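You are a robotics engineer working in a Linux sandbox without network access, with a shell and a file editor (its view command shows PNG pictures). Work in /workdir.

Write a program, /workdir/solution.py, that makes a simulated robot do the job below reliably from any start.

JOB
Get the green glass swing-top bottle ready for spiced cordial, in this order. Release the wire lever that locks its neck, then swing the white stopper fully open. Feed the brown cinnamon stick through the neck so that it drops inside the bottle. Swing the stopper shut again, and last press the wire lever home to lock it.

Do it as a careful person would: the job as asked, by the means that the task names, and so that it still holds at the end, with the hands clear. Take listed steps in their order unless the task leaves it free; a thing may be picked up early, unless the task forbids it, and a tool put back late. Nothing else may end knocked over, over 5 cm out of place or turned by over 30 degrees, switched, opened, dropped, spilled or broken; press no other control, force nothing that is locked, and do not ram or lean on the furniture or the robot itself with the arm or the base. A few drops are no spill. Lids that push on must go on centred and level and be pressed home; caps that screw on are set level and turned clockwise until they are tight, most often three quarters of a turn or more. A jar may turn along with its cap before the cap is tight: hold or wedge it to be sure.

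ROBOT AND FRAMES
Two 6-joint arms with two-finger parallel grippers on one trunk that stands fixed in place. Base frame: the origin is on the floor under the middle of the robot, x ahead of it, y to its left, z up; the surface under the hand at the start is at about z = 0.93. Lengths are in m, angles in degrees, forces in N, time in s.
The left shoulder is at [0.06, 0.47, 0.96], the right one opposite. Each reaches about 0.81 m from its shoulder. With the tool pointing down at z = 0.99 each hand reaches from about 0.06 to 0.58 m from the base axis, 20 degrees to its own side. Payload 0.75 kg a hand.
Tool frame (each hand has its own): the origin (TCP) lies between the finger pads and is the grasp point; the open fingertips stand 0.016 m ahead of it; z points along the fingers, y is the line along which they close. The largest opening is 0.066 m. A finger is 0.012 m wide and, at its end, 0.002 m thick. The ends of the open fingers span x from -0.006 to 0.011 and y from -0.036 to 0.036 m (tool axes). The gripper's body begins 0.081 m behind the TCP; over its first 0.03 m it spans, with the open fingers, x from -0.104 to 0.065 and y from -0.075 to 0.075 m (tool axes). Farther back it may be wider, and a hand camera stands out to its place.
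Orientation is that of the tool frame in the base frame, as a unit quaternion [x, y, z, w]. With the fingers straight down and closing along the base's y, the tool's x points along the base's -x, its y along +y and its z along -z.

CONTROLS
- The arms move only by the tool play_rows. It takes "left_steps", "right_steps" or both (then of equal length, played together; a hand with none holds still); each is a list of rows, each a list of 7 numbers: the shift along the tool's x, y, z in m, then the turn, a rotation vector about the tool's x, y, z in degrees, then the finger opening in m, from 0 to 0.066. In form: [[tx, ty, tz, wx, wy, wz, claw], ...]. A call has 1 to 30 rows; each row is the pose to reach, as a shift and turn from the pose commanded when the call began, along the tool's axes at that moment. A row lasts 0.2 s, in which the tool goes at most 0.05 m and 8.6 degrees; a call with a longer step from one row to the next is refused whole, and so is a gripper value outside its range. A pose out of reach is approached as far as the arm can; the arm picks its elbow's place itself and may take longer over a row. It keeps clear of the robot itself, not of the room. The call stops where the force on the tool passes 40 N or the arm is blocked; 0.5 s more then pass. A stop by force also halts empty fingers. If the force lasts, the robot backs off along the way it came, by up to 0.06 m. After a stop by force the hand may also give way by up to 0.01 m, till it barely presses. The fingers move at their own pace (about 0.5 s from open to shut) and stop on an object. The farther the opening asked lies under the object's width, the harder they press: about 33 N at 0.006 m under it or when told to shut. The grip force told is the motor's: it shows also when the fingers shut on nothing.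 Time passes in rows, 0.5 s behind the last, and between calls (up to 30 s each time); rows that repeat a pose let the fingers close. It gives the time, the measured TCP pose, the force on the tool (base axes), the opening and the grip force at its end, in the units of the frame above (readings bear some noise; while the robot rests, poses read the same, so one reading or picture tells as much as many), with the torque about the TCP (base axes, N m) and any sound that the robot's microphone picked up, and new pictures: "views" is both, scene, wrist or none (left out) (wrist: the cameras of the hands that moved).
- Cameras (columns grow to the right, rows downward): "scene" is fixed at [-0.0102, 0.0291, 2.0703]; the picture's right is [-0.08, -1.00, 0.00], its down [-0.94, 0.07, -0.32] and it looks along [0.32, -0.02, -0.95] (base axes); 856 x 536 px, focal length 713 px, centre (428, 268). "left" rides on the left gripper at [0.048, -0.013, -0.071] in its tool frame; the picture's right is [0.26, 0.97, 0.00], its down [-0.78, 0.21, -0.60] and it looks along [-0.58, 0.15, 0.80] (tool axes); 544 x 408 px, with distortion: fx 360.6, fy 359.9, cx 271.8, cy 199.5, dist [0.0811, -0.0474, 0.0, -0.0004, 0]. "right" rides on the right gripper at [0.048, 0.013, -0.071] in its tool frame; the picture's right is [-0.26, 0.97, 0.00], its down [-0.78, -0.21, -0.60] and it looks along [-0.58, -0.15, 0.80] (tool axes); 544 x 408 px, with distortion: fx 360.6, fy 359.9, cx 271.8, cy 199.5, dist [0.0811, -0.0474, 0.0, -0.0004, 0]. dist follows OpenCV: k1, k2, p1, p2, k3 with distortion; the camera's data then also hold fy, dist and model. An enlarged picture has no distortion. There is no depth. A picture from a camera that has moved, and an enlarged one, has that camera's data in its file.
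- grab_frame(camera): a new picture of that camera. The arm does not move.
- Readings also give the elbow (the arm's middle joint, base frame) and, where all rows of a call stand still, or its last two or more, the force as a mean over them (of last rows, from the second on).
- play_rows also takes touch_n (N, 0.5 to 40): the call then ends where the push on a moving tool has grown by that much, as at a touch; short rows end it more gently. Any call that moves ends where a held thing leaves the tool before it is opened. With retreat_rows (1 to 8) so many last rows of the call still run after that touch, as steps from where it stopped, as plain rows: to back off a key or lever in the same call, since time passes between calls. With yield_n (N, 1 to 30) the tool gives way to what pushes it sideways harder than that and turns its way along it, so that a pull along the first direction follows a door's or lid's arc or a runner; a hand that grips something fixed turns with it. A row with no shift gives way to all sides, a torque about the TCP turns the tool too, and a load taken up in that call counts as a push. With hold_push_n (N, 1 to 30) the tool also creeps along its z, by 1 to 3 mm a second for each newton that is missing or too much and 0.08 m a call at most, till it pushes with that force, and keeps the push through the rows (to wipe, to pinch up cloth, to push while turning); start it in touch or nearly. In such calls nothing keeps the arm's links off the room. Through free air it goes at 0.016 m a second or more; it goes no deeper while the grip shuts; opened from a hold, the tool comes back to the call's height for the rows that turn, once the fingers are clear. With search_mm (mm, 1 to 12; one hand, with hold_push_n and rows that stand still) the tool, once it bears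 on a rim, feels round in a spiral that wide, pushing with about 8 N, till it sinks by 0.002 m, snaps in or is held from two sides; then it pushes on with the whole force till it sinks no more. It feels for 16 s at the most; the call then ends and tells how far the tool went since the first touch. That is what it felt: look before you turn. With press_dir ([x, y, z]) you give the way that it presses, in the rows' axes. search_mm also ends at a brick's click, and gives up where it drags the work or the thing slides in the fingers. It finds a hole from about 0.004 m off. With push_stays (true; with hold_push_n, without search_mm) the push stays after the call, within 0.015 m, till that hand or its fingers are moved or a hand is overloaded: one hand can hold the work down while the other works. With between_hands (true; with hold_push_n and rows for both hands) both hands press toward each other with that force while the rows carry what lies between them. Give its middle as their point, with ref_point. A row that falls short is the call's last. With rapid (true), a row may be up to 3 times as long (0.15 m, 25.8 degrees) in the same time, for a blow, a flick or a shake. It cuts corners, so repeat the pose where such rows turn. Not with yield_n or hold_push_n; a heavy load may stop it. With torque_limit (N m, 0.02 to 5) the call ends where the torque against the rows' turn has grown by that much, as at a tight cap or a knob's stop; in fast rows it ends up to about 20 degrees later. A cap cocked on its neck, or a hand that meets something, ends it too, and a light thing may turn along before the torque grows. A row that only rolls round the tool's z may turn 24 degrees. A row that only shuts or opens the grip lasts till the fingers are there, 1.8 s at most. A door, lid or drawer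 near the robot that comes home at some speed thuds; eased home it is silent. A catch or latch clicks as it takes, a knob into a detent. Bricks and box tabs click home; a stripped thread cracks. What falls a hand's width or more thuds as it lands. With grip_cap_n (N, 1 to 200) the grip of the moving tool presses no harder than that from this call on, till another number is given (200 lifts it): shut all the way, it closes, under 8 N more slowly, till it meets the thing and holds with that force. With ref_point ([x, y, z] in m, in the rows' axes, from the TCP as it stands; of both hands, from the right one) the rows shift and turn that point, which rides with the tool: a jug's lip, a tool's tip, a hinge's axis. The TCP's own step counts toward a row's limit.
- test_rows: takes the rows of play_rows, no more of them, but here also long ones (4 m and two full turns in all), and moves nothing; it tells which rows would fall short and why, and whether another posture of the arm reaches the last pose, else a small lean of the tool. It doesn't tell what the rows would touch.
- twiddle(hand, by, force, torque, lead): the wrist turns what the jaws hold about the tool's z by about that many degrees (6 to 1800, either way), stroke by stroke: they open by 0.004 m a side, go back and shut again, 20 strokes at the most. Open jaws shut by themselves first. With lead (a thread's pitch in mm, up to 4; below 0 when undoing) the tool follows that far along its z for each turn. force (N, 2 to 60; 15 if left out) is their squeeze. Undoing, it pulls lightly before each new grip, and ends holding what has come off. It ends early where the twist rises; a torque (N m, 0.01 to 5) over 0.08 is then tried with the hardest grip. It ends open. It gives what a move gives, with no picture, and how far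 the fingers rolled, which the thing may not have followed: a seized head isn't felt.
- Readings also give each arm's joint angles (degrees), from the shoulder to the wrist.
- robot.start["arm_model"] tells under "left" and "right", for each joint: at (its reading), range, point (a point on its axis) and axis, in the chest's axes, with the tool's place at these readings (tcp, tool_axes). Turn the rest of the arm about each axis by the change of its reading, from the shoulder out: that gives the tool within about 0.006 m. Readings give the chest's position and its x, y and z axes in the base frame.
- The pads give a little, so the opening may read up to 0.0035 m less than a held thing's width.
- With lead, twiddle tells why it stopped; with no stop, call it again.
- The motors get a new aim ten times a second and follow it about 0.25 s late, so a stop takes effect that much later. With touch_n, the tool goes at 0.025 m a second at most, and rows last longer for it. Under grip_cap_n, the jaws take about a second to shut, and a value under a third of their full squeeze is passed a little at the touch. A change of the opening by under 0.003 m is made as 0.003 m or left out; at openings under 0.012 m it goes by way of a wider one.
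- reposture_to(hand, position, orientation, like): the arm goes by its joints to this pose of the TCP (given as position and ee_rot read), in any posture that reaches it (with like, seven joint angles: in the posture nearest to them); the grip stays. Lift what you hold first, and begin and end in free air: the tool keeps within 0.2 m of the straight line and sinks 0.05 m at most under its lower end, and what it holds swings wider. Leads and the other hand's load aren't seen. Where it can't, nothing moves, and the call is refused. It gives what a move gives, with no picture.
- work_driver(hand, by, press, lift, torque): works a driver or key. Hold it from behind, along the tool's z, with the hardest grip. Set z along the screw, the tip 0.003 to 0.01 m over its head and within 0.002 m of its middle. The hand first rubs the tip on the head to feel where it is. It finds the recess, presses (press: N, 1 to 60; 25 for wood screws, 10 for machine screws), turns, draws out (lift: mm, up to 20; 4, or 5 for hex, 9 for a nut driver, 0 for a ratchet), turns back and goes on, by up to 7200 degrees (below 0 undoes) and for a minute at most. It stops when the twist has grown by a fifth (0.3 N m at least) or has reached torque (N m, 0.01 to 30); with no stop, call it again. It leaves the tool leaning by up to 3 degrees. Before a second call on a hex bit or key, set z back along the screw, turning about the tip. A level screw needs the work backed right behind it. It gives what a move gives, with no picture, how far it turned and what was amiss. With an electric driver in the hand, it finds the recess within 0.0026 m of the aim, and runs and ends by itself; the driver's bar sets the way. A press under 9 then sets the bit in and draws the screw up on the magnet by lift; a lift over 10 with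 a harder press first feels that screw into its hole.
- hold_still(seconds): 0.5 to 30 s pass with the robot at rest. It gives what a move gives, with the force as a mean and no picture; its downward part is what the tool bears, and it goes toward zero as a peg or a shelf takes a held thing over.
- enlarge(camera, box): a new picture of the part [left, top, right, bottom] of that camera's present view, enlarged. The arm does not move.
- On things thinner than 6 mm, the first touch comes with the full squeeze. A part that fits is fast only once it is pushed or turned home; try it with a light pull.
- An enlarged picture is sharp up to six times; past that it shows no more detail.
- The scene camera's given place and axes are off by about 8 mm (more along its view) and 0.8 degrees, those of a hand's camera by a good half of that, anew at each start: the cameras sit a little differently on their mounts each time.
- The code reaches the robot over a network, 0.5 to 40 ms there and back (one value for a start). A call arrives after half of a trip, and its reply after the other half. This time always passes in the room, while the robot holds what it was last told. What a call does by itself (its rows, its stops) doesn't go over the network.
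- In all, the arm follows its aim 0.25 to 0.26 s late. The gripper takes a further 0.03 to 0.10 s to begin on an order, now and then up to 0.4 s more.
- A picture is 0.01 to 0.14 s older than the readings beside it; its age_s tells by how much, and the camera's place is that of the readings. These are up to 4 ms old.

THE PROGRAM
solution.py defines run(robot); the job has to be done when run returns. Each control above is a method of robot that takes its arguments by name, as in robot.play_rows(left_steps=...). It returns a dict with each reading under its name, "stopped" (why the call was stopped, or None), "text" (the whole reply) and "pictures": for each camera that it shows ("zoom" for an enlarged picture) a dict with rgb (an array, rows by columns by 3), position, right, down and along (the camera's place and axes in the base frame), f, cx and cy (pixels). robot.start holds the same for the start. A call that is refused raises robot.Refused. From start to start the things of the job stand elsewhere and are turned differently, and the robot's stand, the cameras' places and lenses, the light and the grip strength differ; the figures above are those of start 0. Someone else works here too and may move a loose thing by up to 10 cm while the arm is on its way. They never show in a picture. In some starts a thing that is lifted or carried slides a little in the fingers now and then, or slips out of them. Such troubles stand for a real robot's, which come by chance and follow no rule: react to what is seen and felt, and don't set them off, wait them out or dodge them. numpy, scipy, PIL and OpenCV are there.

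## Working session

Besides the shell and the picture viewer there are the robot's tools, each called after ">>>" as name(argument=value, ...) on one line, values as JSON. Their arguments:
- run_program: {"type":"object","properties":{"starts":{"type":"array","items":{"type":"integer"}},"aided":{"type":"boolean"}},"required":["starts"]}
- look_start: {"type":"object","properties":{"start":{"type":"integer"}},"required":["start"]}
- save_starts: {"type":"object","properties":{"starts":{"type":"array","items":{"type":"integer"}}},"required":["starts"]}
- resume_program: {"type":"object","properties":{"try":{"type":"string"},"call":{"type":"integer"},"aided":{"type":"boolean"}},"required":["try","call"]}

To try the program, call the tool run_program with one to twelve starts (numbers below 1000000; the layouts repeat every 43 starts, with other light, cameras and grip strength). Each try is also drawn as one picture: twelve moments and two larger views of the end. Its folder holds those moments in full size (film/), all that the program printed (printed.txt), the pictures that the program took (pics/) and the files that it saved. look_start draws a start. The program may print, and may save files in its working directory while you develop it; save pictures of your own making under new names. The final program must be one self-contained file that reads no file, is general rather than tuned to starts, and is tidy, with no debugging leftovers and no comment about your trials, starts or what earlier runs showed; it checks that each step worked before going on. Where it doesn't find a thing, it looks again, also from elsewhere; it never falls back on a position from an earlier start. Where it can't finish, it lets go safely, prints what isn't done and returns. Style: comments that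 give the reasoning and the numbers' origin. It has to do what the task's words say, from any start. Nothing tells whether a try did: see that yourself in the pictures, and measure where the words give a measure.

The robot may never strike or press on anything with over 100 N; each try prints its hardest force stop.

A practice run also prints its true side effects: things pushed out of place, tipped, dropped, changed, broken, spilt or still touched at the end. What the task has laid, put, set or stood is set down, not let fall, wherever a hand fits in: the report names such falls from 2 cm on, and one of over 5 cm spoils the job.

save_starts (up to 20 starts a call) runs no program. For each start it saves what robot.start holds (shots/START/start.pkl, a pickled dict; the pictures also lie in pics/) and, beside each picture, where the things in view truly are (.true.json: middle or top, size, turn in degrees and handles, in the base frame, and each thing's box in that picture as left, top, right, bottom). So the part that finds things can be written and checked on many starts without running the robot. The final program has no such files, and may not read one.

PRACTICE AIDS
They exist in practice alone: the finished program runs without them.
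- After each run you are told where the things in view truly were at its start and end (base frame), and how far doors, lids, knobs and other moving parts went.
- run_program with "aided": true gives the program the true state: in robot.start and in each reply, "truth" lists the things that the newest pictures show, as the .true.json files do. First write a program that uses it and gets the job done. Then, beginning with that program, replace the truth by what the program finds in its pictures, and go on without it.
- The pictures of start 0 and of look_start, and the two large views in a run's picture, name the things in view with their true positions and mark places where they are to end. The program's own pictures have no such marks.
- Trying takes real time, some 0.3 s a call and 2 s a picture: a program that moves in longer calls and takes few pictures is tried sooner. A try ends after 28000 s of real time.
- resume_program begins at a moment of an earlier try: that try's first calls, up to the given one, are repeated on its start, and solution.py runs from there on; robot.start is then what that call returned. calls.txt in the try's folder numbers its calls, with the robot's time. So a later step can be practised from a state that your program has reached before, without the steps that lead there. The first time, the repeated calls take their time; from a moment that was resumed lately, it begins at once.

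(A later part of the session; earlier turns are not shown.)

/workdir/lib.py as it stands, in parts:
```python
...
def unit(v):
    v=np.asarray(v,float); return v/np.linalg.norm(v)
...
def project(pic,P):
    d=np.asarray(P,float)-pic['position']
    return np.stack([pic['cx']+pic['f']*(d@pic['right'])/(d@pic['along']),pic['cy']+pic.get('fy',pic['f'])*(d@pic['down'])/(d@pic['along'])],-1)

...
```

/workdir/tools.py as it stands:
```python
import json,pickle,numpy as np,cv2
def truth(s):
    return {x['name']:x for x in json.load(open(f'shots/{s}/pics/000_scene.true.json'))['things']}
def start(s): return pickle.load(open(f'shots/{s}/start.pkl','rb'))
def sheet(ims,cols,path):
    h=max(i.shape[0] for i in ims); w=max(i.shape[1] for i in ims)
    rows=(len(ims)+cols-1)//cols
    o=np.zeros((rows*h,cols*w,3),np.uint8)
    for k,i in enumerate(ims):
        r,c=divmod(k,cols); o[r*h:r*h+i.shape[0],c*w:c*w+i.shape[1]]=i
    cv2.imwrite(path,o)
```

>>> run_program(starts=[1,4,9,14,17,23,36,39], aided=true)

```text
start 1: the program ran to its end; ended at 0 s after 2 calls; force stops 0; side effects: none; picture: runs/007_start1/film.png
truly, at the start (base frame, m): apple bottle wire lever middle [0.455, -0.012, 1.107], turned to -0.0 degrees (shut 0.0, open 60.0); apple bottle stopper middle [0.456, 0.005, 1.142], turned to -0.0 degrees (shut 0.0, open 130.0); cinnamon stick middle [0.587, -0.15, 0.934], turned -18.0 degrees; apple bottle middle [0.456, 0.004, 1.032], turned -4.0 degrees; pistachio middle [0.603, 0.409, 0.942], turned -100.0 degrees; pistachio middle [0.603, 0.385, 0.942], turned -120.0 degrees; dip bowl middle [0.605, 0.595, 0.96], turned 0.0 degrees; pistachio middle [0.617, 0.427, 0.942], turned 174.0 degrees; pistachio middle [0.613,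 0.397, 0.941], turned -86.0 degrees; pistachio middle [0.624, 0.416, 0.941], turned -148.0 degrees; pistachio middle [0.619, 0.374, 0.942], turned -68.0 degrees; grey bowl middle [0.635, 0.397, 0.962], turned 0.0 degrees; pistachio middle [0.635, 0.431, 0.943], turned 116.0 degrees; pistachio middle [0.626, 0.384, 0.941], turned -33.0 degrees; pistachio middle [0.636, 0.397, 0.941], turned 92.0 degrees; grounds cup middle [0.636, -0.55, 0.967], turned -90.0 degrees
truly, at the end (base frame, m): apple bottle wire lever middle [0.455, -0.012, 1.107], turned to -0.0 degrees (shut 0.0, open 60.0); apple bottle stopper middle [0.456, 0.005, 1.142], turned to -0.0 degrees (shut 0.0, open 130.0); cinnamon stick middle [0.587, -0.15, 0.934], turned -18.0 degrees; apple bottle middle [0.456, 0.004, 1.032], turned -4.0 degrees; pistachio middle [0.603, 0.409, 0.942], turned -100.0 degrees; pistachio middle [0.603, 0.385, 0.942], turned -120.0 degrees; dip bowl middle [0.605, 0.595, 0.96], turned 0.0 degrees; pistachio middle [0.617, 0.427, 0.942], turned 174.0 degrees; pistachio middle [0.613, 0.397, 0.941], turned -86.0 degrees; pistachio middle [0.624, 0.416, 0.941], turned -148.0 degrees; pistachio middle [0.619, 0.374, 0.942], turned -68.0 degrees; grey bowl middle [0.635, 0.397, 0.962], turned 0.0 degrees; pistachio middle [0.635, 0.431, 0.943], turned 116.0 degrees; pistachio middle [0.626, 0.384, 0.941], turned -33.0 degrees; pistachio middle [0.636, 0.397, 0.941], turned 92.0 degrees; grounds cup middle [0.636, -0.55, 0.967], turned -90.0 degrees
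truly, parts that move: apple bottle wire lever turns from 0 (shut) to 60 (open) degrees: -0 at the start, -0 to -0 on the way, -0 at the end; apple bottle stopper turns from 0 (shut) to 130 (open) degrees: -0 at the start, -0 to -0 on the way, -0 at the end

start 4: the program ran to its end; ended at 0 s after 2 calls; force stops 0; side effects: none; picture: runs/007_start4/film.png
truly, at the start (base frame, m): apple bottle wire lever middle [0.448, 0.089, 1.107], turned to -0.0 degrees (shut 0.0, open 60.0); apple bottle stopper middle [0.441, 0.073, 1.142], turned to -0.0 degrees (shut 0.0, open 130.0); cinnamon stick middle [0.29, -0.15, 0.934], turned 169.0 degrees; apple bottle middle [0.441, 0.074, 1.032], turned 154.0 degrees; coffee mill crank middle [0.61, -0.456, 1.119], turned to -0.0 degrees (shut 0.0, open 360.0); pistachio middle [0.553, 0.535, 0.942], turned -120.0 degrees; pistachio middle [0.553, 0.559, 0.942], turned -100.0 degrees; pistachio middle [0.569, 0.524, 0.942], turned -68.0 degrees; pistachio middle [0.563, 0.547, 0.941], turned -86.0 degrees; coffee canister middle [0.58, -0.57, 0.97], turned -90.0 degrees; pistachio middle [0.576, 0.534, 0.941], turned -33.0 degrees; grey bowl middle [0.585, 0.547, 0.962], turned 0.0 degrees; pistachio middle [0.567, 0.577, 0.942], turned 174.0 degrees; pistachio middle [0.584, 0.519, 0.942], turned 30.0 degrees; pistachio middle [0.574, 0.566, 0.941], turned -148.0 degrees; coffee mill middle [0.61, -0.4, 1.011], turned -90.0 degrees
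truly, at the end (base frame, m): apple bottle wire lever middle [0.448, 0.089, 1.107], turned to -0.0 degrees (shut 0.0, open 60.0); apple bottle stopper middle [0.441, 0.073, 1.142], turned to -0.0 degrees (shut 0.0, open 130.0); cinnamon stick middle [0.29, -0.15, 0.934], turned 169.0 degrees; apple bottle middle [0.441, 0.074, 1.032], turned 154.0 degrees; coffee mill crank middle [0.61, -0.456, 1.119], turned to -0.0 degrees (shut 0.0, open 360.0); pistachio middle [0.553, 0.535, 0.942], turned -120.0 degrees; pistachio middle [0.553, 0.559, 0.942], turned -100.0 degrees; pistachio middle [0.569, 0.524, 0.942], turned -68.0 degrees; pistachio middle [0.563, 0.547, 0.941], turned -86.0 degrees; coffee canister middle [0.58, -0.57, 0.97], turned -90.0 degrees; pistachio middle [0.576, 0.534, 0.941], turned -33.0 degrees; grey bowl middle [0.585, 0.547, 0.962], turned 0.0 degrees; pistachio middle [0.567, 0.577, 0.942], turned 174.0 degrees; pistachio middle [0.584, 0.519, 0.942], turned 30.0 degrees; pistachio middle [0.574, 0.566, 0.941], turned -148.0 degrees; coffee mill middle [0.61, -0.4, 1.011], turned -90.0 degrees
truly, parts that move: apple bottle wire lever turns from 0 (shut) to 60 (open) degrees: -0 at the start, -0 to -0 on the way, -0 at the end; apple bottle stopper turns from 0 (shut) to 130 (open) degrees: -0 at the start, -0 to -0 on the way, -0 at the end; coffee mill crank turns from 0 (shut) to 360 (open) degrees: -0 at the start, -0 to -0 on the way, -0 at the end

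start 9: the program ran to its end; ended at 0 s after 2 calls; force stops 0; side effects: none; picture: runs/007_start9/film.png
truly, at the start (base frame, m): apple bottle wire lever middle [0.485, 0.087, 1.107], turned to -0.0 degrees (shut 0.0, open 60.0); apple bottle stopper middle [0.493, 0.071, 1.142], turned to -0.0 degrees (shut 0.0, open 130.0); cinnamon stick middle [0.502, -0.36, 0.934], turned -170.0 degrees; apple bottle middle [0.493, 0.072, 1.032], turned -153.0 degrees; pistachio middle [0.653, 0.459, 0.942], turned -100.0 degrees; pistachio middle [0.653, 0.435, 0.942], turned -120.0 degrees; coffee mill crank middle [0.71, -0.556, 1.119], turned to -0.0 degrees (shut 0.0, open 360.0); pistachio middle [0.663, 0.447, 0.941], turned -86.0 degrees; pistachio middle [0.667, 0.477, 0.942], turned 174.0 degrees; pistachio middle [0.669, 0.424, 0.942], turned -68.0 degrees; pistachio middle [0.674, 0.466, 0.941], turned -148.0 degrees; grey bowl middle [0.685, 0.447, 0.962], turned 0.0 degrees; pistachio middle [0.676, 0.434, 0.941], turned -33.0 degrees; pistachio middle [0.685, 0.481, 0.943], turned 116.0 degrees; pistachio middle [0.686, 0.447, 0.941], turned 92.0 degrees; pistachio middle [0.684, 0.419, 0.942], turned 30.0 degrees
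truly, at the end (base frame, m): apple bottle wire lever middle [0.485, 0.087, 1.107], turned to -0.0 degrees (shut 0.0, open 60.0); apple bottle stopper middle [0.493, 0.071, 1.142], turned to -0.0 degrees (shut 0.0, open 130.0); cinnamon stick middle [0.502, -0.36, 0.934], turned -170.0 degrees; apple bottle middle [0.493, 0.072, 1.032], turned -153.0 degrees; pistachio middle [0.653, 0.459, 0.942], turned -100.0 degrees; pistachio middle [0.653, 0.435, 0.942], turned -120.0 degrees; coffee mill crank middle [0.71, -0.556, 1.119], turned to -0.0 degrees (shut 0.0, open 360.0); pistachio middle [0.663, 0.447, 0.941], turned -86.0 degrees; pistachio middle [0.667, 0.477, 0.942], turned 174.0 degrees; pistachio middle [0.669, 0.424, 0.942], turned -68.0 degrees; pistachio middle [0.674, 0.466, 0.941], turned -148.0 degrees; grey bowl middle [0.685, 0.447, 0.962], turned 0.0 degrees; pistachio middle [0.676, 0.434, 0.941], turned -33.0 degrees; pistachio middle [0.685, 0.481, 0.943], turned 116.0 degrees; pistachio middle [0.686, 0.447, 0.941], turned 92.0 degrees; pistachio middle [0.684, 0.419, 0.942], turned 30.0 degrees
truly, parts that move: apple bottle wire lever turns from 0 (shut) to 60 (open) degrees: -0 at the start, -0 to -0 on the way, -0 at the end; apple bottle stopper turns from 0 (shut) to 130 (open) degrees: -0 at the start, -0 to -0 on the way, -0 at the end; coffee mill crank turns from 0 (shut) to 360 (open) degrees: -0 at the start, -0 to -0 on the way, -0 at the end

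start 14: the program ran to its end; ended at 0 s after 2 calls; force stops 0; side effects: none; picture: runs/007_start14/film.png
truly, at the start (base frame, m): apple bottle wire lever middle [0.556, 0.042, 1.107], turned to -0.0 degrees (shut 0.0, open 60.0); apple bottle stopper middle [0.54, 0.049, 1.142], turned to -0.0 degrees (shut 0.0, open 130.0); cinnamon stick middle [0.342, -0.082, 0.934], turned 40.0 degrees; apple bottle middle [0.541, 0.049, 1.032], turned 64.0 degrees; coffee mill crank middle [0.61, -0.456, 1.119], turned to -0.0 degrees (shut 0.0, open 360.0); pistachio middle [0.553, 0.535, 0.942], turned -120.0 degrees; pistachio middle [0.553, 0.559, 0.942], turned -100.0 degrees; pistachio middle [0.569, 0.524, 0.942], turned -68.0 degrees; pistachio middle [0.563, 0.547, 0.941], turned -86.0 degrees; coffee canister middle [0.58, -0.57, 0.97], turned -90.0 degrees; pistachio middle [0.576, 0.534, 0.941], turned -33.0 degrees; grey bowl middle [0.585, 0.547, 0.962], turned 0.0 degrees; pistachio middle [0.567, 0.577, 0.942], turned 174.0 degrees; pistachio middle [0.584, 0.519, 0.942], turned 30.0 degrees; pistachio middle [0.574, 0.566, 0.941], turned -148.0 degrees; coffee mill middle [0.61, -0.4, 1.011], turned -90.0 degrees
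truly, at the end (base frame, m): apple bottle wire lever middle [0.556, 0.042, 1.107], turned to -0.0 degrees (shut 0.0, open 60.0); apple bottle stopper middle [0.54, 0.049, 1.142], turned to -0.0 degrees (shut 0.0, open 130.0); cinnamon stick middle [0.342, -0.082, 0.934], turned 40.0 degrees; apple bottle middle [0.541, 0.049, 1.032], turned 64.0 degrees; coffee mill crank middle [0.61, -0.456, 1.119], turned to -0.0 degrees (shut 0.0, open 360.0); pistachio middle [0.553, 0.535, 0.942], turned -120.0 degrees; pistachio middle [0.553, 0.559, 0.942], turned -100.0 degrees; pistachio middle [0.569, 0.524, 0.942], turned -68.0 degrees; pistachio middle [0.563, 0.547, 0.941], turned -86.0 degrees; coffee canister middle [0.58, -0.57, 0.97], turned -90.0 degrees; pistachio middle [0.576, 0.534, 0.941], turned -33.0 degrees; grey bowl middle [0.585, 0.547, 0.962], turned 0.0 degrees; pistachio middle [0.567, 0.577, 0.942], turned 174.0 degrees; pistachio middle [0.584, 0.519, 0.942], turned 30.0 degrees; pistachio middle [0.574, 0.566, 0.941], turned -148.0 degrees; coffee mill middle [0.61, -0.4, 1.011], turned -90.0 degrees
truly, parts that move: apple bottle wire lever turns from 0 (shut) to 60 (open) degrees: -0 at the start, -0 to -0 on the way, -0 at the end; apple bottle stopper turns from 0 (shut) to 130 (open) degrees: -0 at the start, -0 to -0 on the way, -0 at the end; coffee mill crank turns from 0 (shut) to 360 (open) degrees: -0 at the start, -0 to -0 on the way, -0 at the end

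start 17: the program ran to its end; ended at 0 s after 2 calls; force stops 0; side effects: none; picture: runs/007_start17/film.png
truly, at the start (base frame, m): apple bottle stopper middle [0.624, 0.127, 1.142], turned to -0.0 degrees (shut 0.0, open 130.0); cinnamon stick middle [0.476, -0.239, 0.934], turned -39.0 degrees; apple bottle middle [0.625, 0.127, 1.032], turned 108.0 degrees; pistachio middle [0.653, 0.485, 0.942], turned -120.0 degrees; pistachio middle [0.653, 0.509, 0.942], turned -100.0 degrees; pistachio middle [0.663, 0.497, 0.941], turned -86.0 degrees; pistachio middle [0.669, 0.474, 0.942], turned -68.0 degrees; pistachio middle [0.667, 0.527, 0.942], turned 174.0 degrees; pistachio middle [0.676, 0.484, 0.941], turned -33.0 degrees; pistachio middle [0.674, 0.516, 0.941], turned -148.0 degrees; grey bowl middle [0.685, 0.497, 0.962], turned 0.0 degrees; pistachio middle [0.684, 0.469, 0.942], turned 30.0 degrees; pistachio middle [0.686, 0.497, 0.941], turned 92.0 degrees; pistachio middle [0.685, 0.531, 0.943], turned 116.0 degrees; grounds cup middle [0.686, -0.45, 0.967], turned -90.0 degrees; pistachio middle [0.694, 0.483, 0.942], turned 19.0 degrees
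truly, at the end (base frame, m): apple bottle stopper middle [0.624, 0.127, 1.142], turned to -0.0 degrees (shut 0.0, open 130.0); cinnamon stick middle [0.476, -0.239, 0.934], turned -39.0 degrees; apple bottle middle [0.625, 0.127, 1.032], turned 108.0 degrees; pistachio middle [0.653, 0.485, 0.942], turned -120.0 degrees; pistachio middle [0.653, 0.509, 0.942], turned -100.0 degrees; pistachio middle [0.663, 0.497, 0.941], turned -86.0 degrees; pistachio middle [0.669, 0.474, 0.942], turned -68.0 degrees; pistachio middle [0.667, 0.527, 0.942], turned 174.0 degrees; pistachio middle [0.676, 0.484, 0.941], turned -33.0 degrees; pistachio middle [0.674, 0.516, 0.941], turned -148.0 degrees; grey bowl middle [0.685, 0.497, 0.962], turned 0.0 degrees; pistachio middle [0.684, 0.469, 0.942], turned 30.0 degrees; pistachio middle [0.686, 0.497, 0.941], turned 92.0 degrees; pistachio middle [0.685, 0.531, 0.943], turned 116.0 degrees; grounds cup middle [0.686, -0.45, 0.967], turned -90.0 degrees; pistachio middle [0.694, 0.483, 0.942], turned 19.0 degrees
truly, parts that move: apple bottle stopper turns from 0 (shut) to 130 (open) degrees: -0 at the start, -0 to -0 on the way, -0 at the end; apple bottle wire lever turns from 0 (shut) to 60 (open) degrees: -0 at the start, -0 to -0 on the way, -0 at the end

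start 23: the program ran to its end; ended at 0 s after 2 calls; force stops 0; side effects: none; picture: runs/007_start23/film.png
truly, at the start (base frame, m): apple bottle wire lever middle [0.388, 0.018, 1.107], turned to -0.0 degrees (shut 0.0, open 60.0); apple bottle stopper middle [0.371, 0.021, 1.142], turned to -0.0 degrees (shut 0.0, open 130.0); cinnamon stick middle [0.459, -0.055, 0.934], turned 146.0 degrees; apple bottle middle [0.372, 0.021, 1.032], turned 80.0 degrees; coffee mill crank middle [0.66, -0.506, 1.119], turned to -0.0 degrees (shut 0.0, open 360.0); pistachio middle [0.613, 0.497, 0.941], turned -86.0 degrees; pistachio middle [0.619, 0.474, 0.942], turned -68.0 degrees; pistachio middle [0.617, 0.527, 0.942], turned 174.0 degrees; pistachio middle [0.626, 0.484, 0.941], turned -33.0 degrees; grey bowl middle [0.635, 0.497, 0.962], turned 0.0 degrees; pistachio middle [0.624, 0.516, 0.941], turned -148.0 degrees; pistachio middle [0.634, 0.469, 0.942], turned 30.0 degrees; pistachio middle [0.636, 0.497, 0.941], turned 92.0 degrees; grounds cup middle [0.636, -0.45, 0.967], turned -90.0 degrees; coffee mill middle [0.66, -0.45, 1.011], turned -90.0 degrees; pistachio middle [0.635, 0.531, 0.943], turned 116.0 degrees
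truly, at the end (base frame, m): apple bottle wire lever middle [0.388, 0.018, 1.107], turned to -0.0 degrees (shut 0.0, open 60.0); apple bottle stopper middle [0.371, 0.021, 1.142], turned to -0.0 degrees (shut 0.0, open 130.0); cinnamon stick middle [0.459, -0.055, 0.934], turned 146.0 degrees; apple bottle middle [0.372, 0.021, 1.032], turned 80.0 degrees; coffee mill crank middle [0.66, -0.506, 1.119], turned to -0.0 degrees (shut 0.0, open 360.0); pistachio middle [0.613, 0.497, 0.941], turned -86.0 degrees; pistachio middle [0.619, 0.474, 0.942], turned -68.0 degrees; pistachio middle [0.617, 0.527, 0.942], turned 174.0 degrees; pistachio middle [0.626, 0.484, 0.941], turned -33.0 degrees; grey bowl middle [0.635, 0.497, 0.962], turned 0.0 degrees; pistachio middle [0.624, 0.516, 0.941], turned -148.0 degrees; pistachio middle [0.634, 0.469, 0.942], turned 30.0 degrees; pistachio middle [0.636, 0.497, 0.941], turned 92.0 degrees; grounds cup middle [0.636, -0.45, 0.967], turned -90.0 degrees; coffee mill middle [0.66, -0.45, 1.011], turned -90.0 degrees; pistachio middle [0.635, 0.531, 0.943], turned 116.0 degrees
truly, parts that move: apple bottle wire lever turns from 0 (shut) to 60 (open) degrees: -0 at the start, -0 to -0 on the way, -0 at the end; apple bottle stopper turns from 0 (shut) to 130 (open) degrees: -0 at the start, -0 to -0 on the way, -0 at the end; coffee mill crank turns from 0 (shut) to 360 (open) degrees: -0 at the start, -0 to -0 on the way, -0 at the end

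start 36: the program ran to its end; ended at 0 s after 2 calls; force stops 0; side effects: none; picture: runs/007_start36/film.png
truly, at the start (base frame, m): apple bottle wire lever middle [0.555, -0.042, 1.107], turned to -0.0 degrees (shut 0.0, open 60.0); apple bottle stopper middle [0.539, -0.048, 1.142], turned to -0.0 degrees (shut 0.0, open 130.0); cinnamon stick middle [0.355, -0.072, 0.934], turned 57.0 degrees; apple bottle middle [0.54, -0.048, 1.032], turned 113.0 degrees; pistachio middle [0.613, 0.497, 0.941], turned -86.0 degrees; pistachio middle [0.619, 0.474, 0.942], turned -68.0 degrees; pistachio middle [0.617, 0.527, 0.942], turned 174.0 degrees; pistachio middle [0.626, 0.484, 0.941], turned -33.0 degrees; grey bowl middle [0.635, 0.497, 0.962], turned 0.0 degrees; pistachio middle [0.624, 0.516, 0.941], turned -148.0 degrees; pistachio middle [0.634, 0.469, 0.942], turned 30.0 degrees; pistachio middle [0.636, 0.497, 0.941], turned 92.0 degrees; grounds cup middle [0.636, -0.45, 0.967], turned -90.0 degrees; coffee mill middle [0.66, -0.45, 1.011], turned -90.0 degrees; pistachio middle [0.635, 0.531, 0.943], turned 116.0 degrees; pistachio middle [0.644, 0.483, 0.942], turned 19.0 degrees
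truly, at the end (base frame, m): apple bottle wire lever middle [0.555, -0.042, 1.107], turned to -0.0 degrees (shut 0.0, open 60.0); apple bottle stopper middle [0.539, -0.048, 1.142], turned to -0.0 degrees (shut 0.0, open 130.0); cinnamon stick middle [0.355, -0.072, 0.934], turned 57.0 degrees; apple bottle middle [0.54, -0.048, 1.032], turned 113.0 degrees; pistachio middle [0.613, 0.497, 0.941], turned -86.0 degrees; pistachio middle [0.619, 0.474, 0.942], turned -68.0 degrees; pistachio middle [0.617, 0.527, 0.942], turned 174.0 degrees; pistachio middle [0.626, 0.484, 0.941], turned -33.0 degrees; grey bowl middle [0.635, 0.497, 0.962], turned 0.0 degrees; pistachio middle [0.624, 0.516, 0.941], turned -148.0 degrees; pistachio middle [0.634, 0.469, 0.942], turned 30.0 degrees; pistachio middle [0.636, 0.497, 0.941], turned 92.0 degrees; grounds cup middle [0.636, -0.45, 0.967], turned -90.0 degrees; coffee mill middle [0.66, -0.45, 1.011], turned -90.0 degrees; pistachio middle [0.635, 0.531, 0.943], turned 116.0 degrees; pistachio middle [0.644, 0.483, 0.942], turned 19.0 degrees
truly, parts that move: apple bottle wire lever turns from 0 (shut) to 60 (open) degrees: -0 at the start, -0 to -0 on the way, -0 at the end; apple bottle stopper turns from 0 (shut) to 130 (open) degrees: -0 at the start, -0 to -0 on the way, -0 at the end

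start 39: the program ran to its end; ended at 0 s after 2 calls; force stops 0; side effects: none; picture: runs/007_start39/film.png
truly, at the start (base frame, m): apple bottle wire lever middle [0.603, -0.06, 1.107], turned to -0.0 degrees (shut 0.0, open 60.0); apple bottle stopper middle [0.586, -0.058, 1.142], turned to -0.0 degrees (shut 0.0, open 130.0); cinnamon stick middle [0.355, -0.185, 0.934], turned 1.0 degrees; apple bottle middle [0.587, -0.058, 1.032], turned 83.0 degrees; dip bowl middle [0.605, 0.495, 0.96], turned 0.0 degrees; round table mat middle [0.625, 0.485, 0.931], turned 0.0 degrees; pistachio middle [0.603, 0.309, 0.942], turned -100.0 degrees; pistachio middle [0.617, 0.327, 0.942], turned 174.0 degrees; pistachio middle [0.603, 0.285, 0.942], turned -120.0 degrees; pistachio middle [0.613, 0.297, 0.941], turned -86.0 degrees; pistachio middle [0.624, 0.316, 0.941], turned -148.0 degrees; pistachio middle [0.635, 0.331, 0.943], turned 116.0 degrees; grey bowl middle [0.635, 0.297, 0.962], turned 0.0 degrees; coffee mill crank middle [0.66, -0.706, 1.119], turned to -0.0 degrees (shut 0.0, open 360.0); pistachio middle [0.619, 0.274, 0.942], turned -68.0 degrees; pistachio middle [0.647, 0.33, 0.942], turned 145.0 degrees
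truly, at the end (base frame, m): apple bottle wire lever middle [0.603, -0.06, 1.107], turned to -0.0 degrees (shut 0.0, open 60.0); apple bottle stopper middle [0.586, -0.058, 1.142], turned to -0.0 degrees (shut 0.0, open 130.0); cinnamon stick middle [0.355, -0.185, 0.934], turned 1.0 degrees; apple bottle middle [0.587, -0.058, 1.032], turned 83.0 degrees; dip bowl middle [0.605, 0.495, 0.96], turned 0.0 degrees; round table mat middle [0.625, 0.485, 0.931], turned 0.0 degrees; pistachio middle [0.603, 0.309, 0.942], turned -100.0 degrees; pistachio middle [0.617, 0.327, 0.942], turned 174.0 degrees; pistachio middle [0.603, 0.285, 0.942], turned -120.0 degrees; pistachio middle [0.613, 0.297, 0.941], turned -86.0 degrees; pistachio middle [0.624, 0.316, 0.941], turned -148.0 degrees; pistachio middle [0.635, 0.331, 0.943], turned 116.0 degrees; grey bowl middle [0.635, 0.297, 0.962], turned 0.0 degrees; coffee mill crank middle [0.66, -0.706, 1.119], turned to -0.0 degrees (shut 0.0, open 360.0); pistachio middle [0.619, 0.274, 0.942], turned -68.0 degrees; pistachio middle [0.647, 0.33, 0.942], turned 145.0 degrees
truly, parts that move: apple bottle wire lever turns from 0 (shut) to 60 (open) degrees: -0 at the start, -0 to -0 on the way, -0 at the end; apple bottle stopper turns from 0 (shut) to 130 (open) degrees: -0 at the start, -0 to -0 on the way, -0 at the end; coffee mill crank turns from 0 (shut) to 360 (open) degrees: -0 at the start, -0 to -0 on the way, -0 at the end
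```

```bash
cd /workdir; python3 -c "
from tools import *
import collections
ims=[];im2=[]
for s in (1,4,9,14,17,23,36,39):
    log=pickle.load(open(f'runs/007_start{s}/log.pkl','rb'))
    a=log[0]['pictures']['zoom']['rgb'][:,:,::-1]; ims.append(a[68:468,228:628])
    a=log[1]['pictures']['zoom']['rgb'][:,:,::-1]; im2.append(a[68:468,228:628])
sheet(ims+im2,4,'tmp/a.png')
c=collections.Counter(); C=[]
for s in range(43):
    t=truth(s); off=None
    if 'grey bowl' in t: off=np.round(np.array(t['grey bowl']['centre'][:2])-[0.635,0.497],2)
    elif 'coffee mill' in t: off=np.round(np.array(t['coffee mill']['centre'][:2])-[0.66,-0.45],2)
    c[str(off)]+=1
    p=start(s)['pictures']['scene']; C.append([*p['position'],p['f'],np.degrees(np.arccos(-p['along'][2]))])
print(c); C=np.array(C); print(C.min(0),C.max(0))
"
```

```text
Counter({'[0. 0.]': 15, '[0.05 0.  ]': 5, '[ 0.  -0.1]': 4, '[-0.05  0.05]': 4, '[ 0.05 -0.05]': 4, 'None': 3, '[ 0.   -0.05]': 3, '[0.   0.05]': 2, '[0.05 0.05]': 2, '[ 0.  -0.2]': 1})
[-7.82000000e-02 -3.36300000e-01  2.03540000e+00  6.62100000e+02
  3.71384102e+00] [5.79800000e-01 2.79800000e-01 2.14170000e+00 7.36300000e+02
 2.69250042e+01]
```

View /workdir/tmp/a.png

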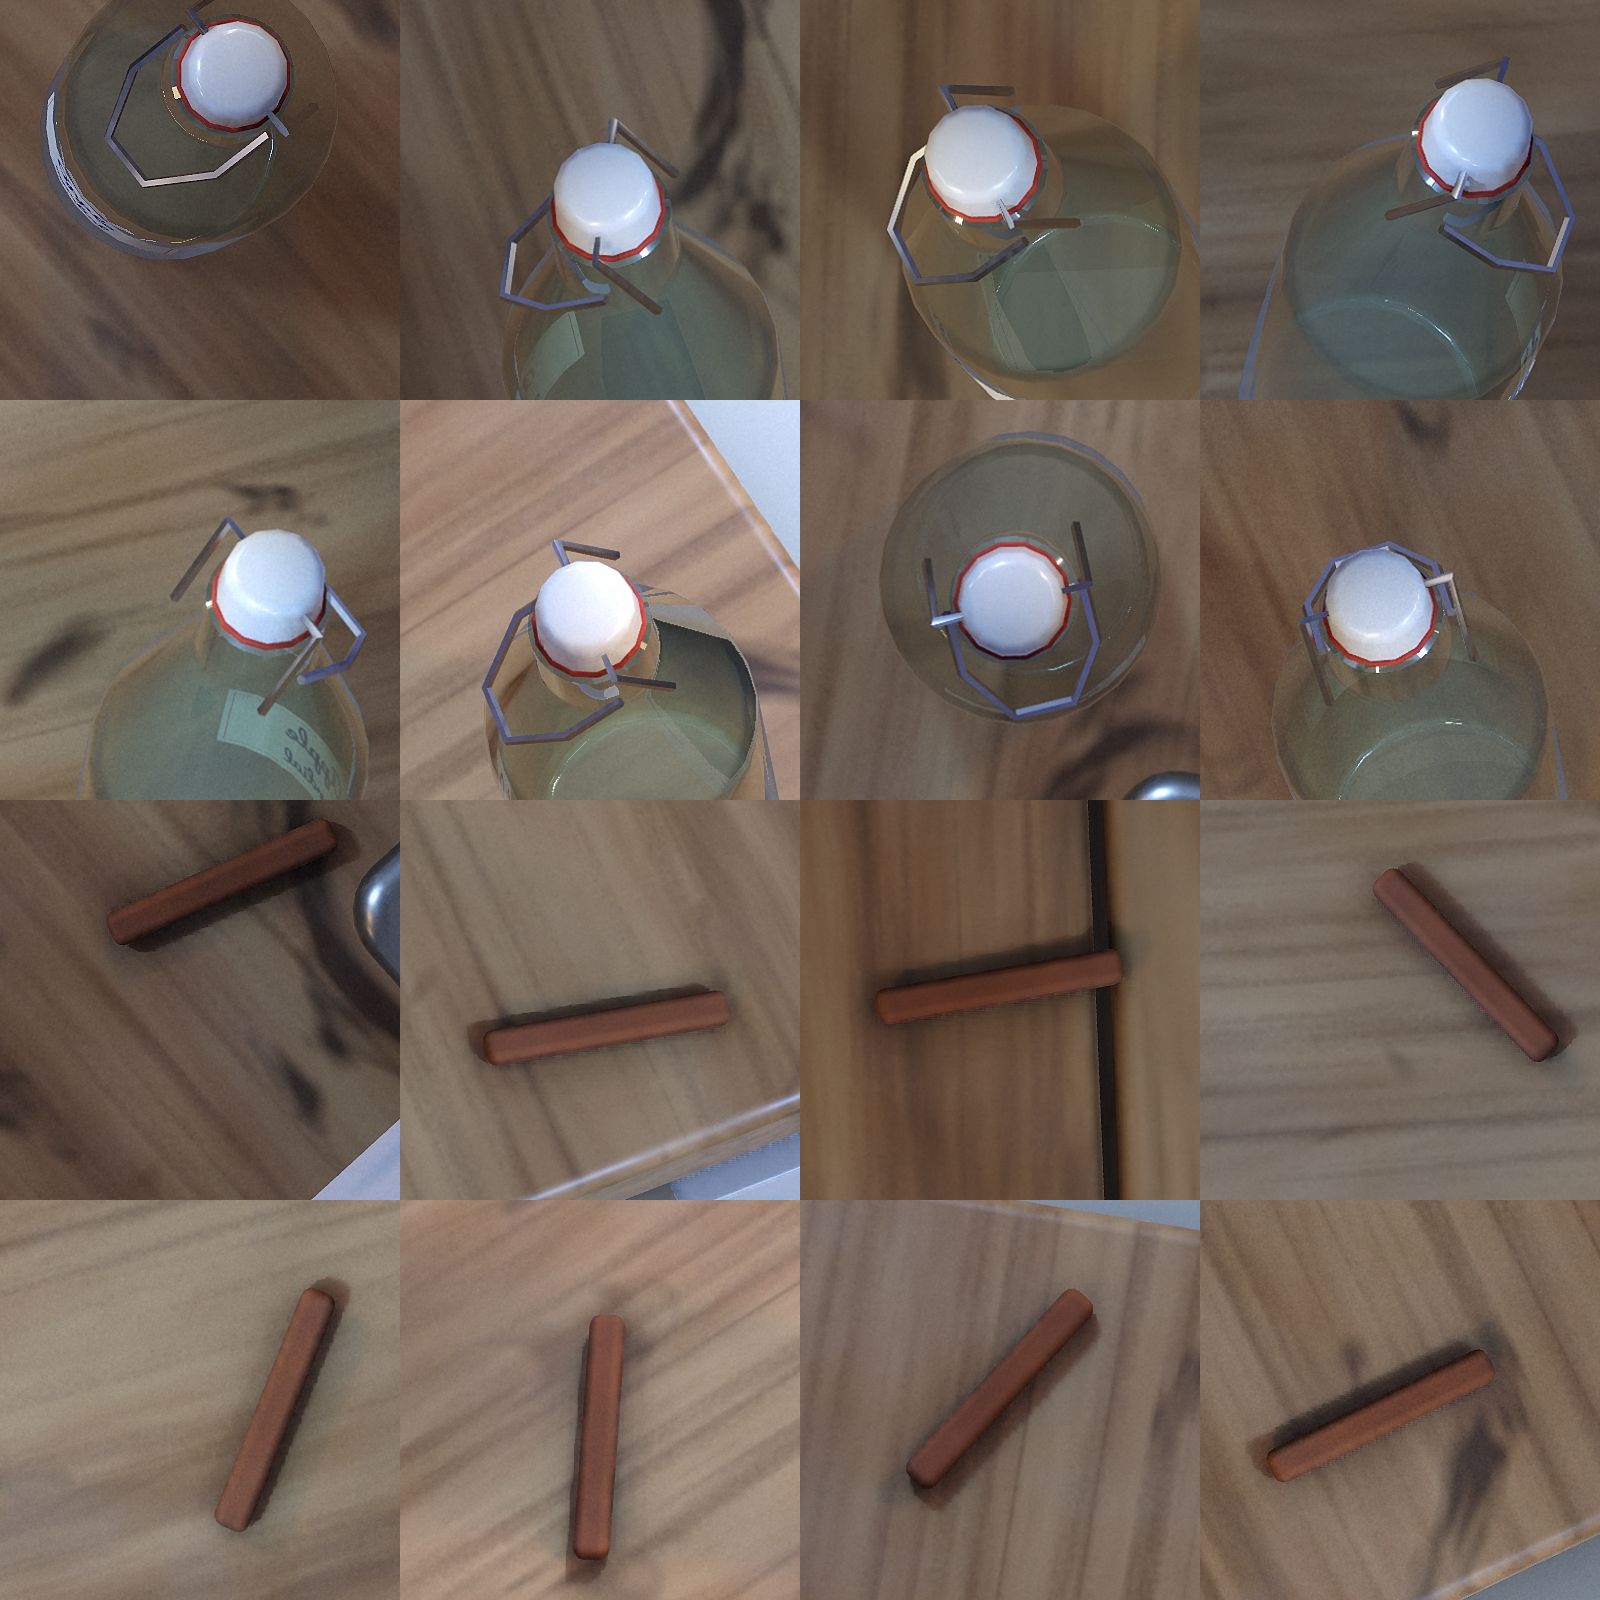

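```bash
cd /workdir; cat > bundle.py <<'E'
from lib import *; from tools import *
from scipy.optimize import least_squares
def load(path):
    d=json.load(open(path+'.json')); d={k:(np.array(v) if isinstance(v,list) else v) for k,v in d.items()}; d['rgb']=cv2.imread(path+'.png')[:,:,::-1].copy(); return d
def red(pic):
    f=cv2.GaussianBlur(pic['rgb'].astype(np.float32),(0,0),0.8)
    return (f[...,0]-np.maximum(f[...,1],f[...,2]))/(f[...,0]+15)
if __name__=='__main__':
  views=[]
  W={'002':((0,0),{'A+':(450,247),'B+':(377,320),'C+':(317,431),'D+':(415,75),'E+':(530,228)}),
  '004':((816,0),{'A+':(1180,191),'B+':(1107,268),'C+':(1013,384),'C-':(960,381),'B-':(1000,270),'A-':(1060,215),'D+':(1163,14),'E+':(1246,187),'E-':(1114,209)}),
  '007':((0,615),{'A-':(385,885),'B-':(415,975),'C-':(485,1085),'C+':(565,1088),'B+':(578,990),'A+':(547,928),'D-':(410,722),'E-':(348,880),'D+':(585,772)}),
  '009':((816,615),{'A-':(1208,958),'B-':(1275,1027),'C-':(1345,1143),'C+':(1355,1133),'B+':(1310,1025),'A+':(1246,961),'D-':(1240,790),'E-':(1131,938),'E+':(1186,945)})}
  for k,(o,pts) in W.items():
    pic=load(f'runs/005_start0/pics/{k}_zoom')
    views.append((pic,0,{n:(543-(u-o[0])/1.5,409-(v-o[1])/1.5) for n,(u,v) in pts.items()},0))
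  S={1:((0,0),{'A-':(183,29),'B-':(131,68),'C-':(109,138),'C+':(146,184),'B+':(217,175),'A+':(268,135),'D-':(191,12),'D+':(287,133)}),
  36:((800,400),{'B-':(958,667),'C-':(1018,716),'C+':(1075,704),'B+':(1097,642),'D-':(932,622),'E-':(928,559),'D+':(1090,585),'E+':(1076,522)}),
  23:((400,400),{'B-':(498,632),'C-':(486,688),'C+':(506,740),'B+':(560,737),'A+':(621,702),'D-':(558,542),'E-':(619,555),'D+':(614,679),'E+':(675,686)}),
  14:((1200,0),{'A-':(1443,229),'B-':(1492,262),'C-':(1554,268),'C+':(1571,218),'B+':(1547,153),'D-':(1457,197),'E-':(1387,217),'D+':(1506,59),'E+':(1438,83)}),
  17:((0,400),{'A-':(301,681),'B-':(347,667),'C-':(363,636),'D-':(319,636),'E-':(260,712),'D+':(229,520),'E+':(174,599)})}
  for s,(o,pts) in S.items():
    views.append((load(f'runs/007_start{s}/pics/001_zoom'),s,{n:(u-o[0]+228,v-o[1]+68) for n,(u,v) in pts.items()},1))
  R=[]
  for pic,s,pts,sc in views:
    m=red(pic)>0.55; yx=np.argwhere(m); c=np.mean([pts[k] for k in pts if k[0] in 'AD'],0)
    n,l,st,ce=cv2.connectedComponentsWithStats(m.astype(np.uint8))
    keep=[i for i in range(1,n) if np.linalg.norm(ce[i]-c)<90 and st[i,4]>30 and st[i,4]<2500]
    yx=np.argwhere(np.isin(l,keep)); R.append(yx[np.linspace(0,len(yx)-1,80).astype(int)][:,::-1]); print(len(yx))
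  g0=np.array([0,16,-15, 12,16,-27, 27,7,-40, 0,18,10, -15,18,-15, 12.4])
  def res(x,show=False):
    g=x[:16]/1000;r=[]
    for i,(pic,s,pts,sc) in enumerate(views):
        t=truth(s)['apple bottle']; d=x[16+6*i:22+6*i]
        Rb=Rot.from_rotvec(d[3:],degrees=True).as_matrix()@Rot.from_euler('z',t['yaw']-90,degrees=True).as_matrix(); c=np.array([*t['centre'][:2],1.135])+d[:3]/1000
        for n,uv in pts.items():
            P=g[3*'ABCDE'.index(n[0]):][:3]*[1,1 if n[1]=='+' else -1,1]
            r+=list(project(pic,c+Rb@P)-uv)
        a=np.linspace(0,2*np.pi,721); C=project(pic,c+(np.stack([np.cos(a),np.sin(a),0*a],1)*g[15])@Rb.T)
        r+=list(0.3*np.min(np.linalg.norm(R[i][:,None]-C[None],axis=2),1))
        r+=list(d[:3]/(8 if sc else 30))+list(d[3:]/(0.8 if sc else 8))
        if show: print(s,d)
    return np.array(r)
  x=np.r_[g0,np.zeros(6*len(views))]
  o=least_squares(res,x,loss='soft_l1',f_scale=2,diff_step=None,max_nfev=40); print(o.x[:15].reshape(5,3),o.x[15],np.sqrt(np.mean(o.fun**2))); res(o.x,True)
E
sed -i 's/^def truth(s):/import functools\n@functools.lru_cache(None)\ndef truth(s):/' tools.py; time python3 bundle.py
```

```text
76
310
323
344
112
109
305Traceback (most recent call last):
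  File "/workdir/bundle.py", line 29, in <module>
    yx=np.argwhere(np.isin(l,keep)); R.append(yx[np.linspace(0,len(yx)-1,80).astype(int)][:,::-1]); print(len(yx))
                                              ~~^^^^^^^^^^^^^^^^^^^^^^^^^^^^^^^^^^^^^^^^^
IndexError: index 0 is out of bounds for axis 0 with size 0

real	0m0.827s
user	0m0.792s
sys	0m0.121s
```

```bash
cd /workdir; python3 -c "
from bundle import *
ims=[]
for p in ['runs/005_start0/pics/002_zoom','runs/005_start0/pics/007_zoom','runs/007_start14/pics/001_zoom','runs/007_start23/pics/001_zoom']:
    pic=load(p); r=red(pic); 
    f=pic['rgb'].astype(float); q=f[...,0]-np.maximum(f[...,1],f[...,2]); q=cv2.GaussianBlur(q*(r>0.35),(0,0),15); v,u=np.unravel_index(q.argmax(),q.shape)
    if '23' in p: u,v=420,290
    if '14' in p: u,v=500,210
    u=max(u,70);v=max(v,70)
    a=pic['rgb'][v-70:v+70,u-70:u+70,::-1]; b=np.clip(r[v-70:v+70,u-70:u+70]*340,0,255).astype(np.uint8)
    print(r[v-70:v+70,u-70:u+70].max())
    ims+=[cv2.resize(a,None,fx=2.5,fy=2.5,interpolation=0),cv2.resize(np.dstack([b]*3),None,fx=2.5,fy=2.5,interpolation=0)]
sheet(ims,4,'tmp/a.png')
"
```

```text
0.5009357
0.62830615
0.57604206
0.64305496
```

View /workdir/tmp/a.png

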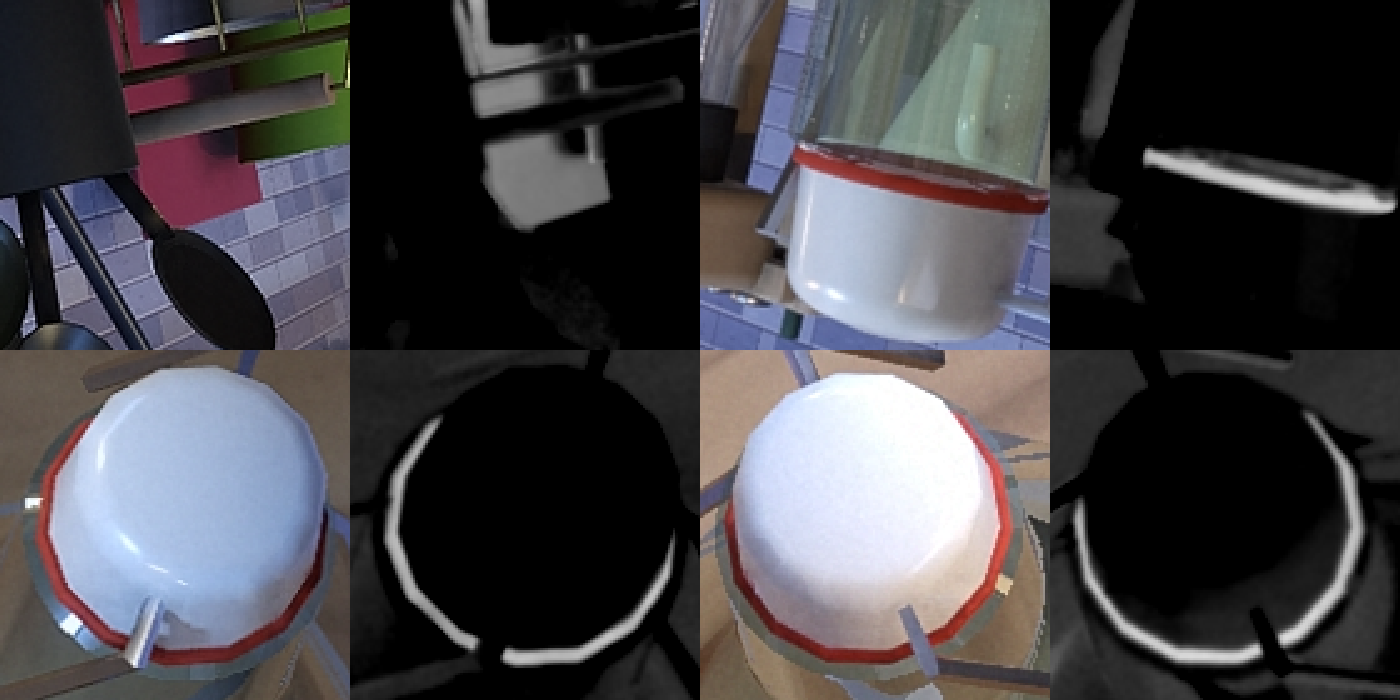

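```bash
cd /workdir; sed -i 's/m=red(pic)>0.55/m=red(pic)>0.42/' bundle.py; time python3 bundle.py
```

```text
405
551
554
536
813
737
747
620
588
[[  0.43    15.5311 -17.2718]
 [ 14.4445  15.2705 -26.2332]
 [ 27.5689   6.7364 -40.9443]
 [  0.0054  17.1416   9.1901]
 [-12.1288  16.889  -17.2082]] 12.314142972807838 1.1778456340500714
0 [10.2917  2.8927  9.5222 -0.7004 -0.872  -2.2159]
0 [-10.3916   6.65    21.103    5.4935  -0.7423   1.1298]
0 [-4.8188 -9.0274  6.2444 -0.8454 -2.4694 -1.4387]
0 [-2.8215 -9.3308 -4.0087  0.0951 -1.7577 -1.6584]
1 [-16.5858  23.5495   0.5588   1.3458   0.5905   0.2109]
36 [-2.9896  1.9633 23.5477  0.3594  0.7848  0.1888]
23 [ 4.864   3.0463 -6.123   0.463   0.0283 -0.027 ]
14 [15.1984  8.6676  2.9811  0.5277 -0.4576  0.4224]
17 [13.1386 -3.7728 -4.6342 -1.0098 -0.5078  0.3892]
real	0m39.571s
user	0m42.720s
sys	0m0.078s
```

```bash
cd /workdir; cat > fing.py <<'E'
from lib import *; from tools import *
from scipy.optimize import least_squares
from scipy.ndimage import map_coordinates
def proj_d(pic,d):
    """d: points in camera axes -> pixels, with distortion"""
    x=d[...,0]/d[...,2];y=d[...,1]/d[...,2]
    if 'dist' in pic:
        k1,k2,p1,p2,k3=pic['dist'];r=x*x+y*y;s=1+r*(k1+r*(k2+r*k3))
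        x,y=x*s+2*p1*x*y+p2*(r+2*x*x),y*s+p1*(r+2*y*y)+2*p2*x*y
    return np.stack([pic['cx']+pic['f']*x,pic['cy']+pic.get('fy',pic['f'])*y],-1)
def mount(o,n):
    pic=o['pictures'][n];R=Rot.from_quat(o[n+'_ee_rot']).as_matrix()
    return R.T@(pic['position']-o[n+'_position']),R.T@np.column_stack([pic['right'],pic['down'],pic['along']])
if __name__=='__main__':
  log=pickle.load(open('runs/006_start31/log.pkl','rb'))
  c0,M=mount(log[0],'right');print(c0,M);pic=log[0]['pictures']['right']
  obs=[(0.066,-1,(132,161),(148,188),(0,226),(102,400)),(0.066,1,(376,101),(378,135),(543,116),(513,400)),
  (0.044,-1,(169,152),(184,180),(0,243),(150,400)),(0.044,1,(332,112),(336,147),(543,148),(438,400)),
  (0.022,-1,(206,143),(220,172),(0,263),(197,400)),(0.022,1,(290,122),None,(490,180),None),(0,-1,None,None,(56,268),None),(0,1,None,None,(378,200),None)]
  def res(x):
    x=x/1000;c=c0+x[:3];r=[]
    P0=np.array([x[3],x[4],0.016]);P1=np.array([-x[3],0,x[5]]);Q0=np.array([x[6],x[7],-0.02]);Q1=np.array([x[8],x[9],-0.02])
    for g,s,a,b,ta,tb in obs:
        f=lambda P:proj_d(pic,((P+[0,g/2,0])*[1,s,1]-c)@M)
        if a: r+=list(f(P0)-a)
        if b: r+=list(f(P1)-b)
        for t,P,Q in ((ta,P0,Q0),(tb,P1,Q1)):
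            if t:
                L=np.array([f(P+(Q-P)*u) for u in np.linspace(0,2.2,300)]);i=np.linalg.norm(L-t,axis=1).argmin();i=min(i,298);d=unit(L[i+1]-L[i]);r.append(d[0]*(t[1]-L[i][1])-d[1]*(t[0]-L[i][0]))
    return np.array(r)
  o=least_squares(res,[0,0,0,6,1,16,18,15,-18,0]);print(o.x,o.fun.round(1))
E
python3 fing.py; python3 -c "
from fing import *
for s in (0,1,2,3):
  for n in ('left','right'): print(mount(start(s),n)[0],mount(start(s),n)[1].T.ravel(),start(s)['pictures'][n]['f'],start(s)['pictures'][n]['dist'])"
```

```text
[ 0.0477  0.0135 -0.0705] [[-0.257  -0.7747 -0.5776]
 [ 0.9663 -0.206  -0.1537]
 [ 0.0001 -0.5978  0.8017]]
[ -3.3116   3.5101   0.095    4.8204   0.2624  15.9197  12.6066  15.9736 -19.1498   3.9032] [-0.7 -0.5  0.4  0.4  1.6 -0.4  0.9 -0.5  1.   0.4 -0.2 -1.2 -0.2 -0.3  0.1  0.4  1.1 -1.2  0.2 -0.2  1.  -1.8 -0.9  1.3  1.3 -0.5  0.6  0.1  2.6  1.5 -0.4
  0.4 -2.6 -7.2  1.1]
[ 0.0485 -0.0121 -0.0715] [ 0.2575  0.9663  0.0002 -0.7759  0.207  -0.596  -0.5759  0.1533  0.803 ] 360.6 [ 0.0811 -0.0474  0.     -0.0004  0.    ]
[ 0.048   0.0119 -0.0704] [-0.2554  0.9668 -0.001  -0.7756 -0.2055 -0.5968 -0.5772 -0.1518  0.8024] 360.6 [ 0.0811 -0.0474  0.     -0.0004  0.    ]
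[ 0.0481 -0.0123 -0.0714] [ 0.256   0.9666 -0.003  -0.7755  0.2036 -0.5976 -0.577   0.1553  0.8018] 360.6 [ 0.0811 -0.0474  0.     -0.0004  0.    ]
[ 0.0485  0.0119 -0.0705] [-0.2561  0.9666 -0.0029 -0.7751 -0.2071 -0.5969 -0.5776 -0.1506  0.8023] 360.6 [ 0.0811 -0.0474  0.     -0.0004  0.    ]
[ 0.049  -0.0127 -0.0714] [ 0.2546  0.967  -0.001  -0.7761  0.2038 -0.5966 -0.5768  0.1527  0.8025] 360.6 [ 0.0811 -0.0474  0.     -0.0004  0.    ]
[ 0.0474  0.012  -0.0705] [-0.2591  0.9659  0.0004 -0.7752 -0.2076 -0.5966 -0.5762 -0.155   0.8024] 360.6 [ 0.0811 -0.0474  0.     -0.0004  0.    ]
[ 0.0474 -0.0123 -0.0717] [ 0.2549  0.9669 -0.0023 -0.7766  0.2033 -0.5964 -0.5761  0.1537  0.8028] 360.6 [ 0.0811 -0.0474  0.     -0.0004  0.    ]
[ 0.049   0.0128 -0.0707] [-0.2561  0.9666 -0.0016 -0.7766 -0.2068 -0.5952 -0.5756 -0.1511  0.8036] 360.6 [ 0.0811 -0.0474  0.     -0.0004  0.    ]
```

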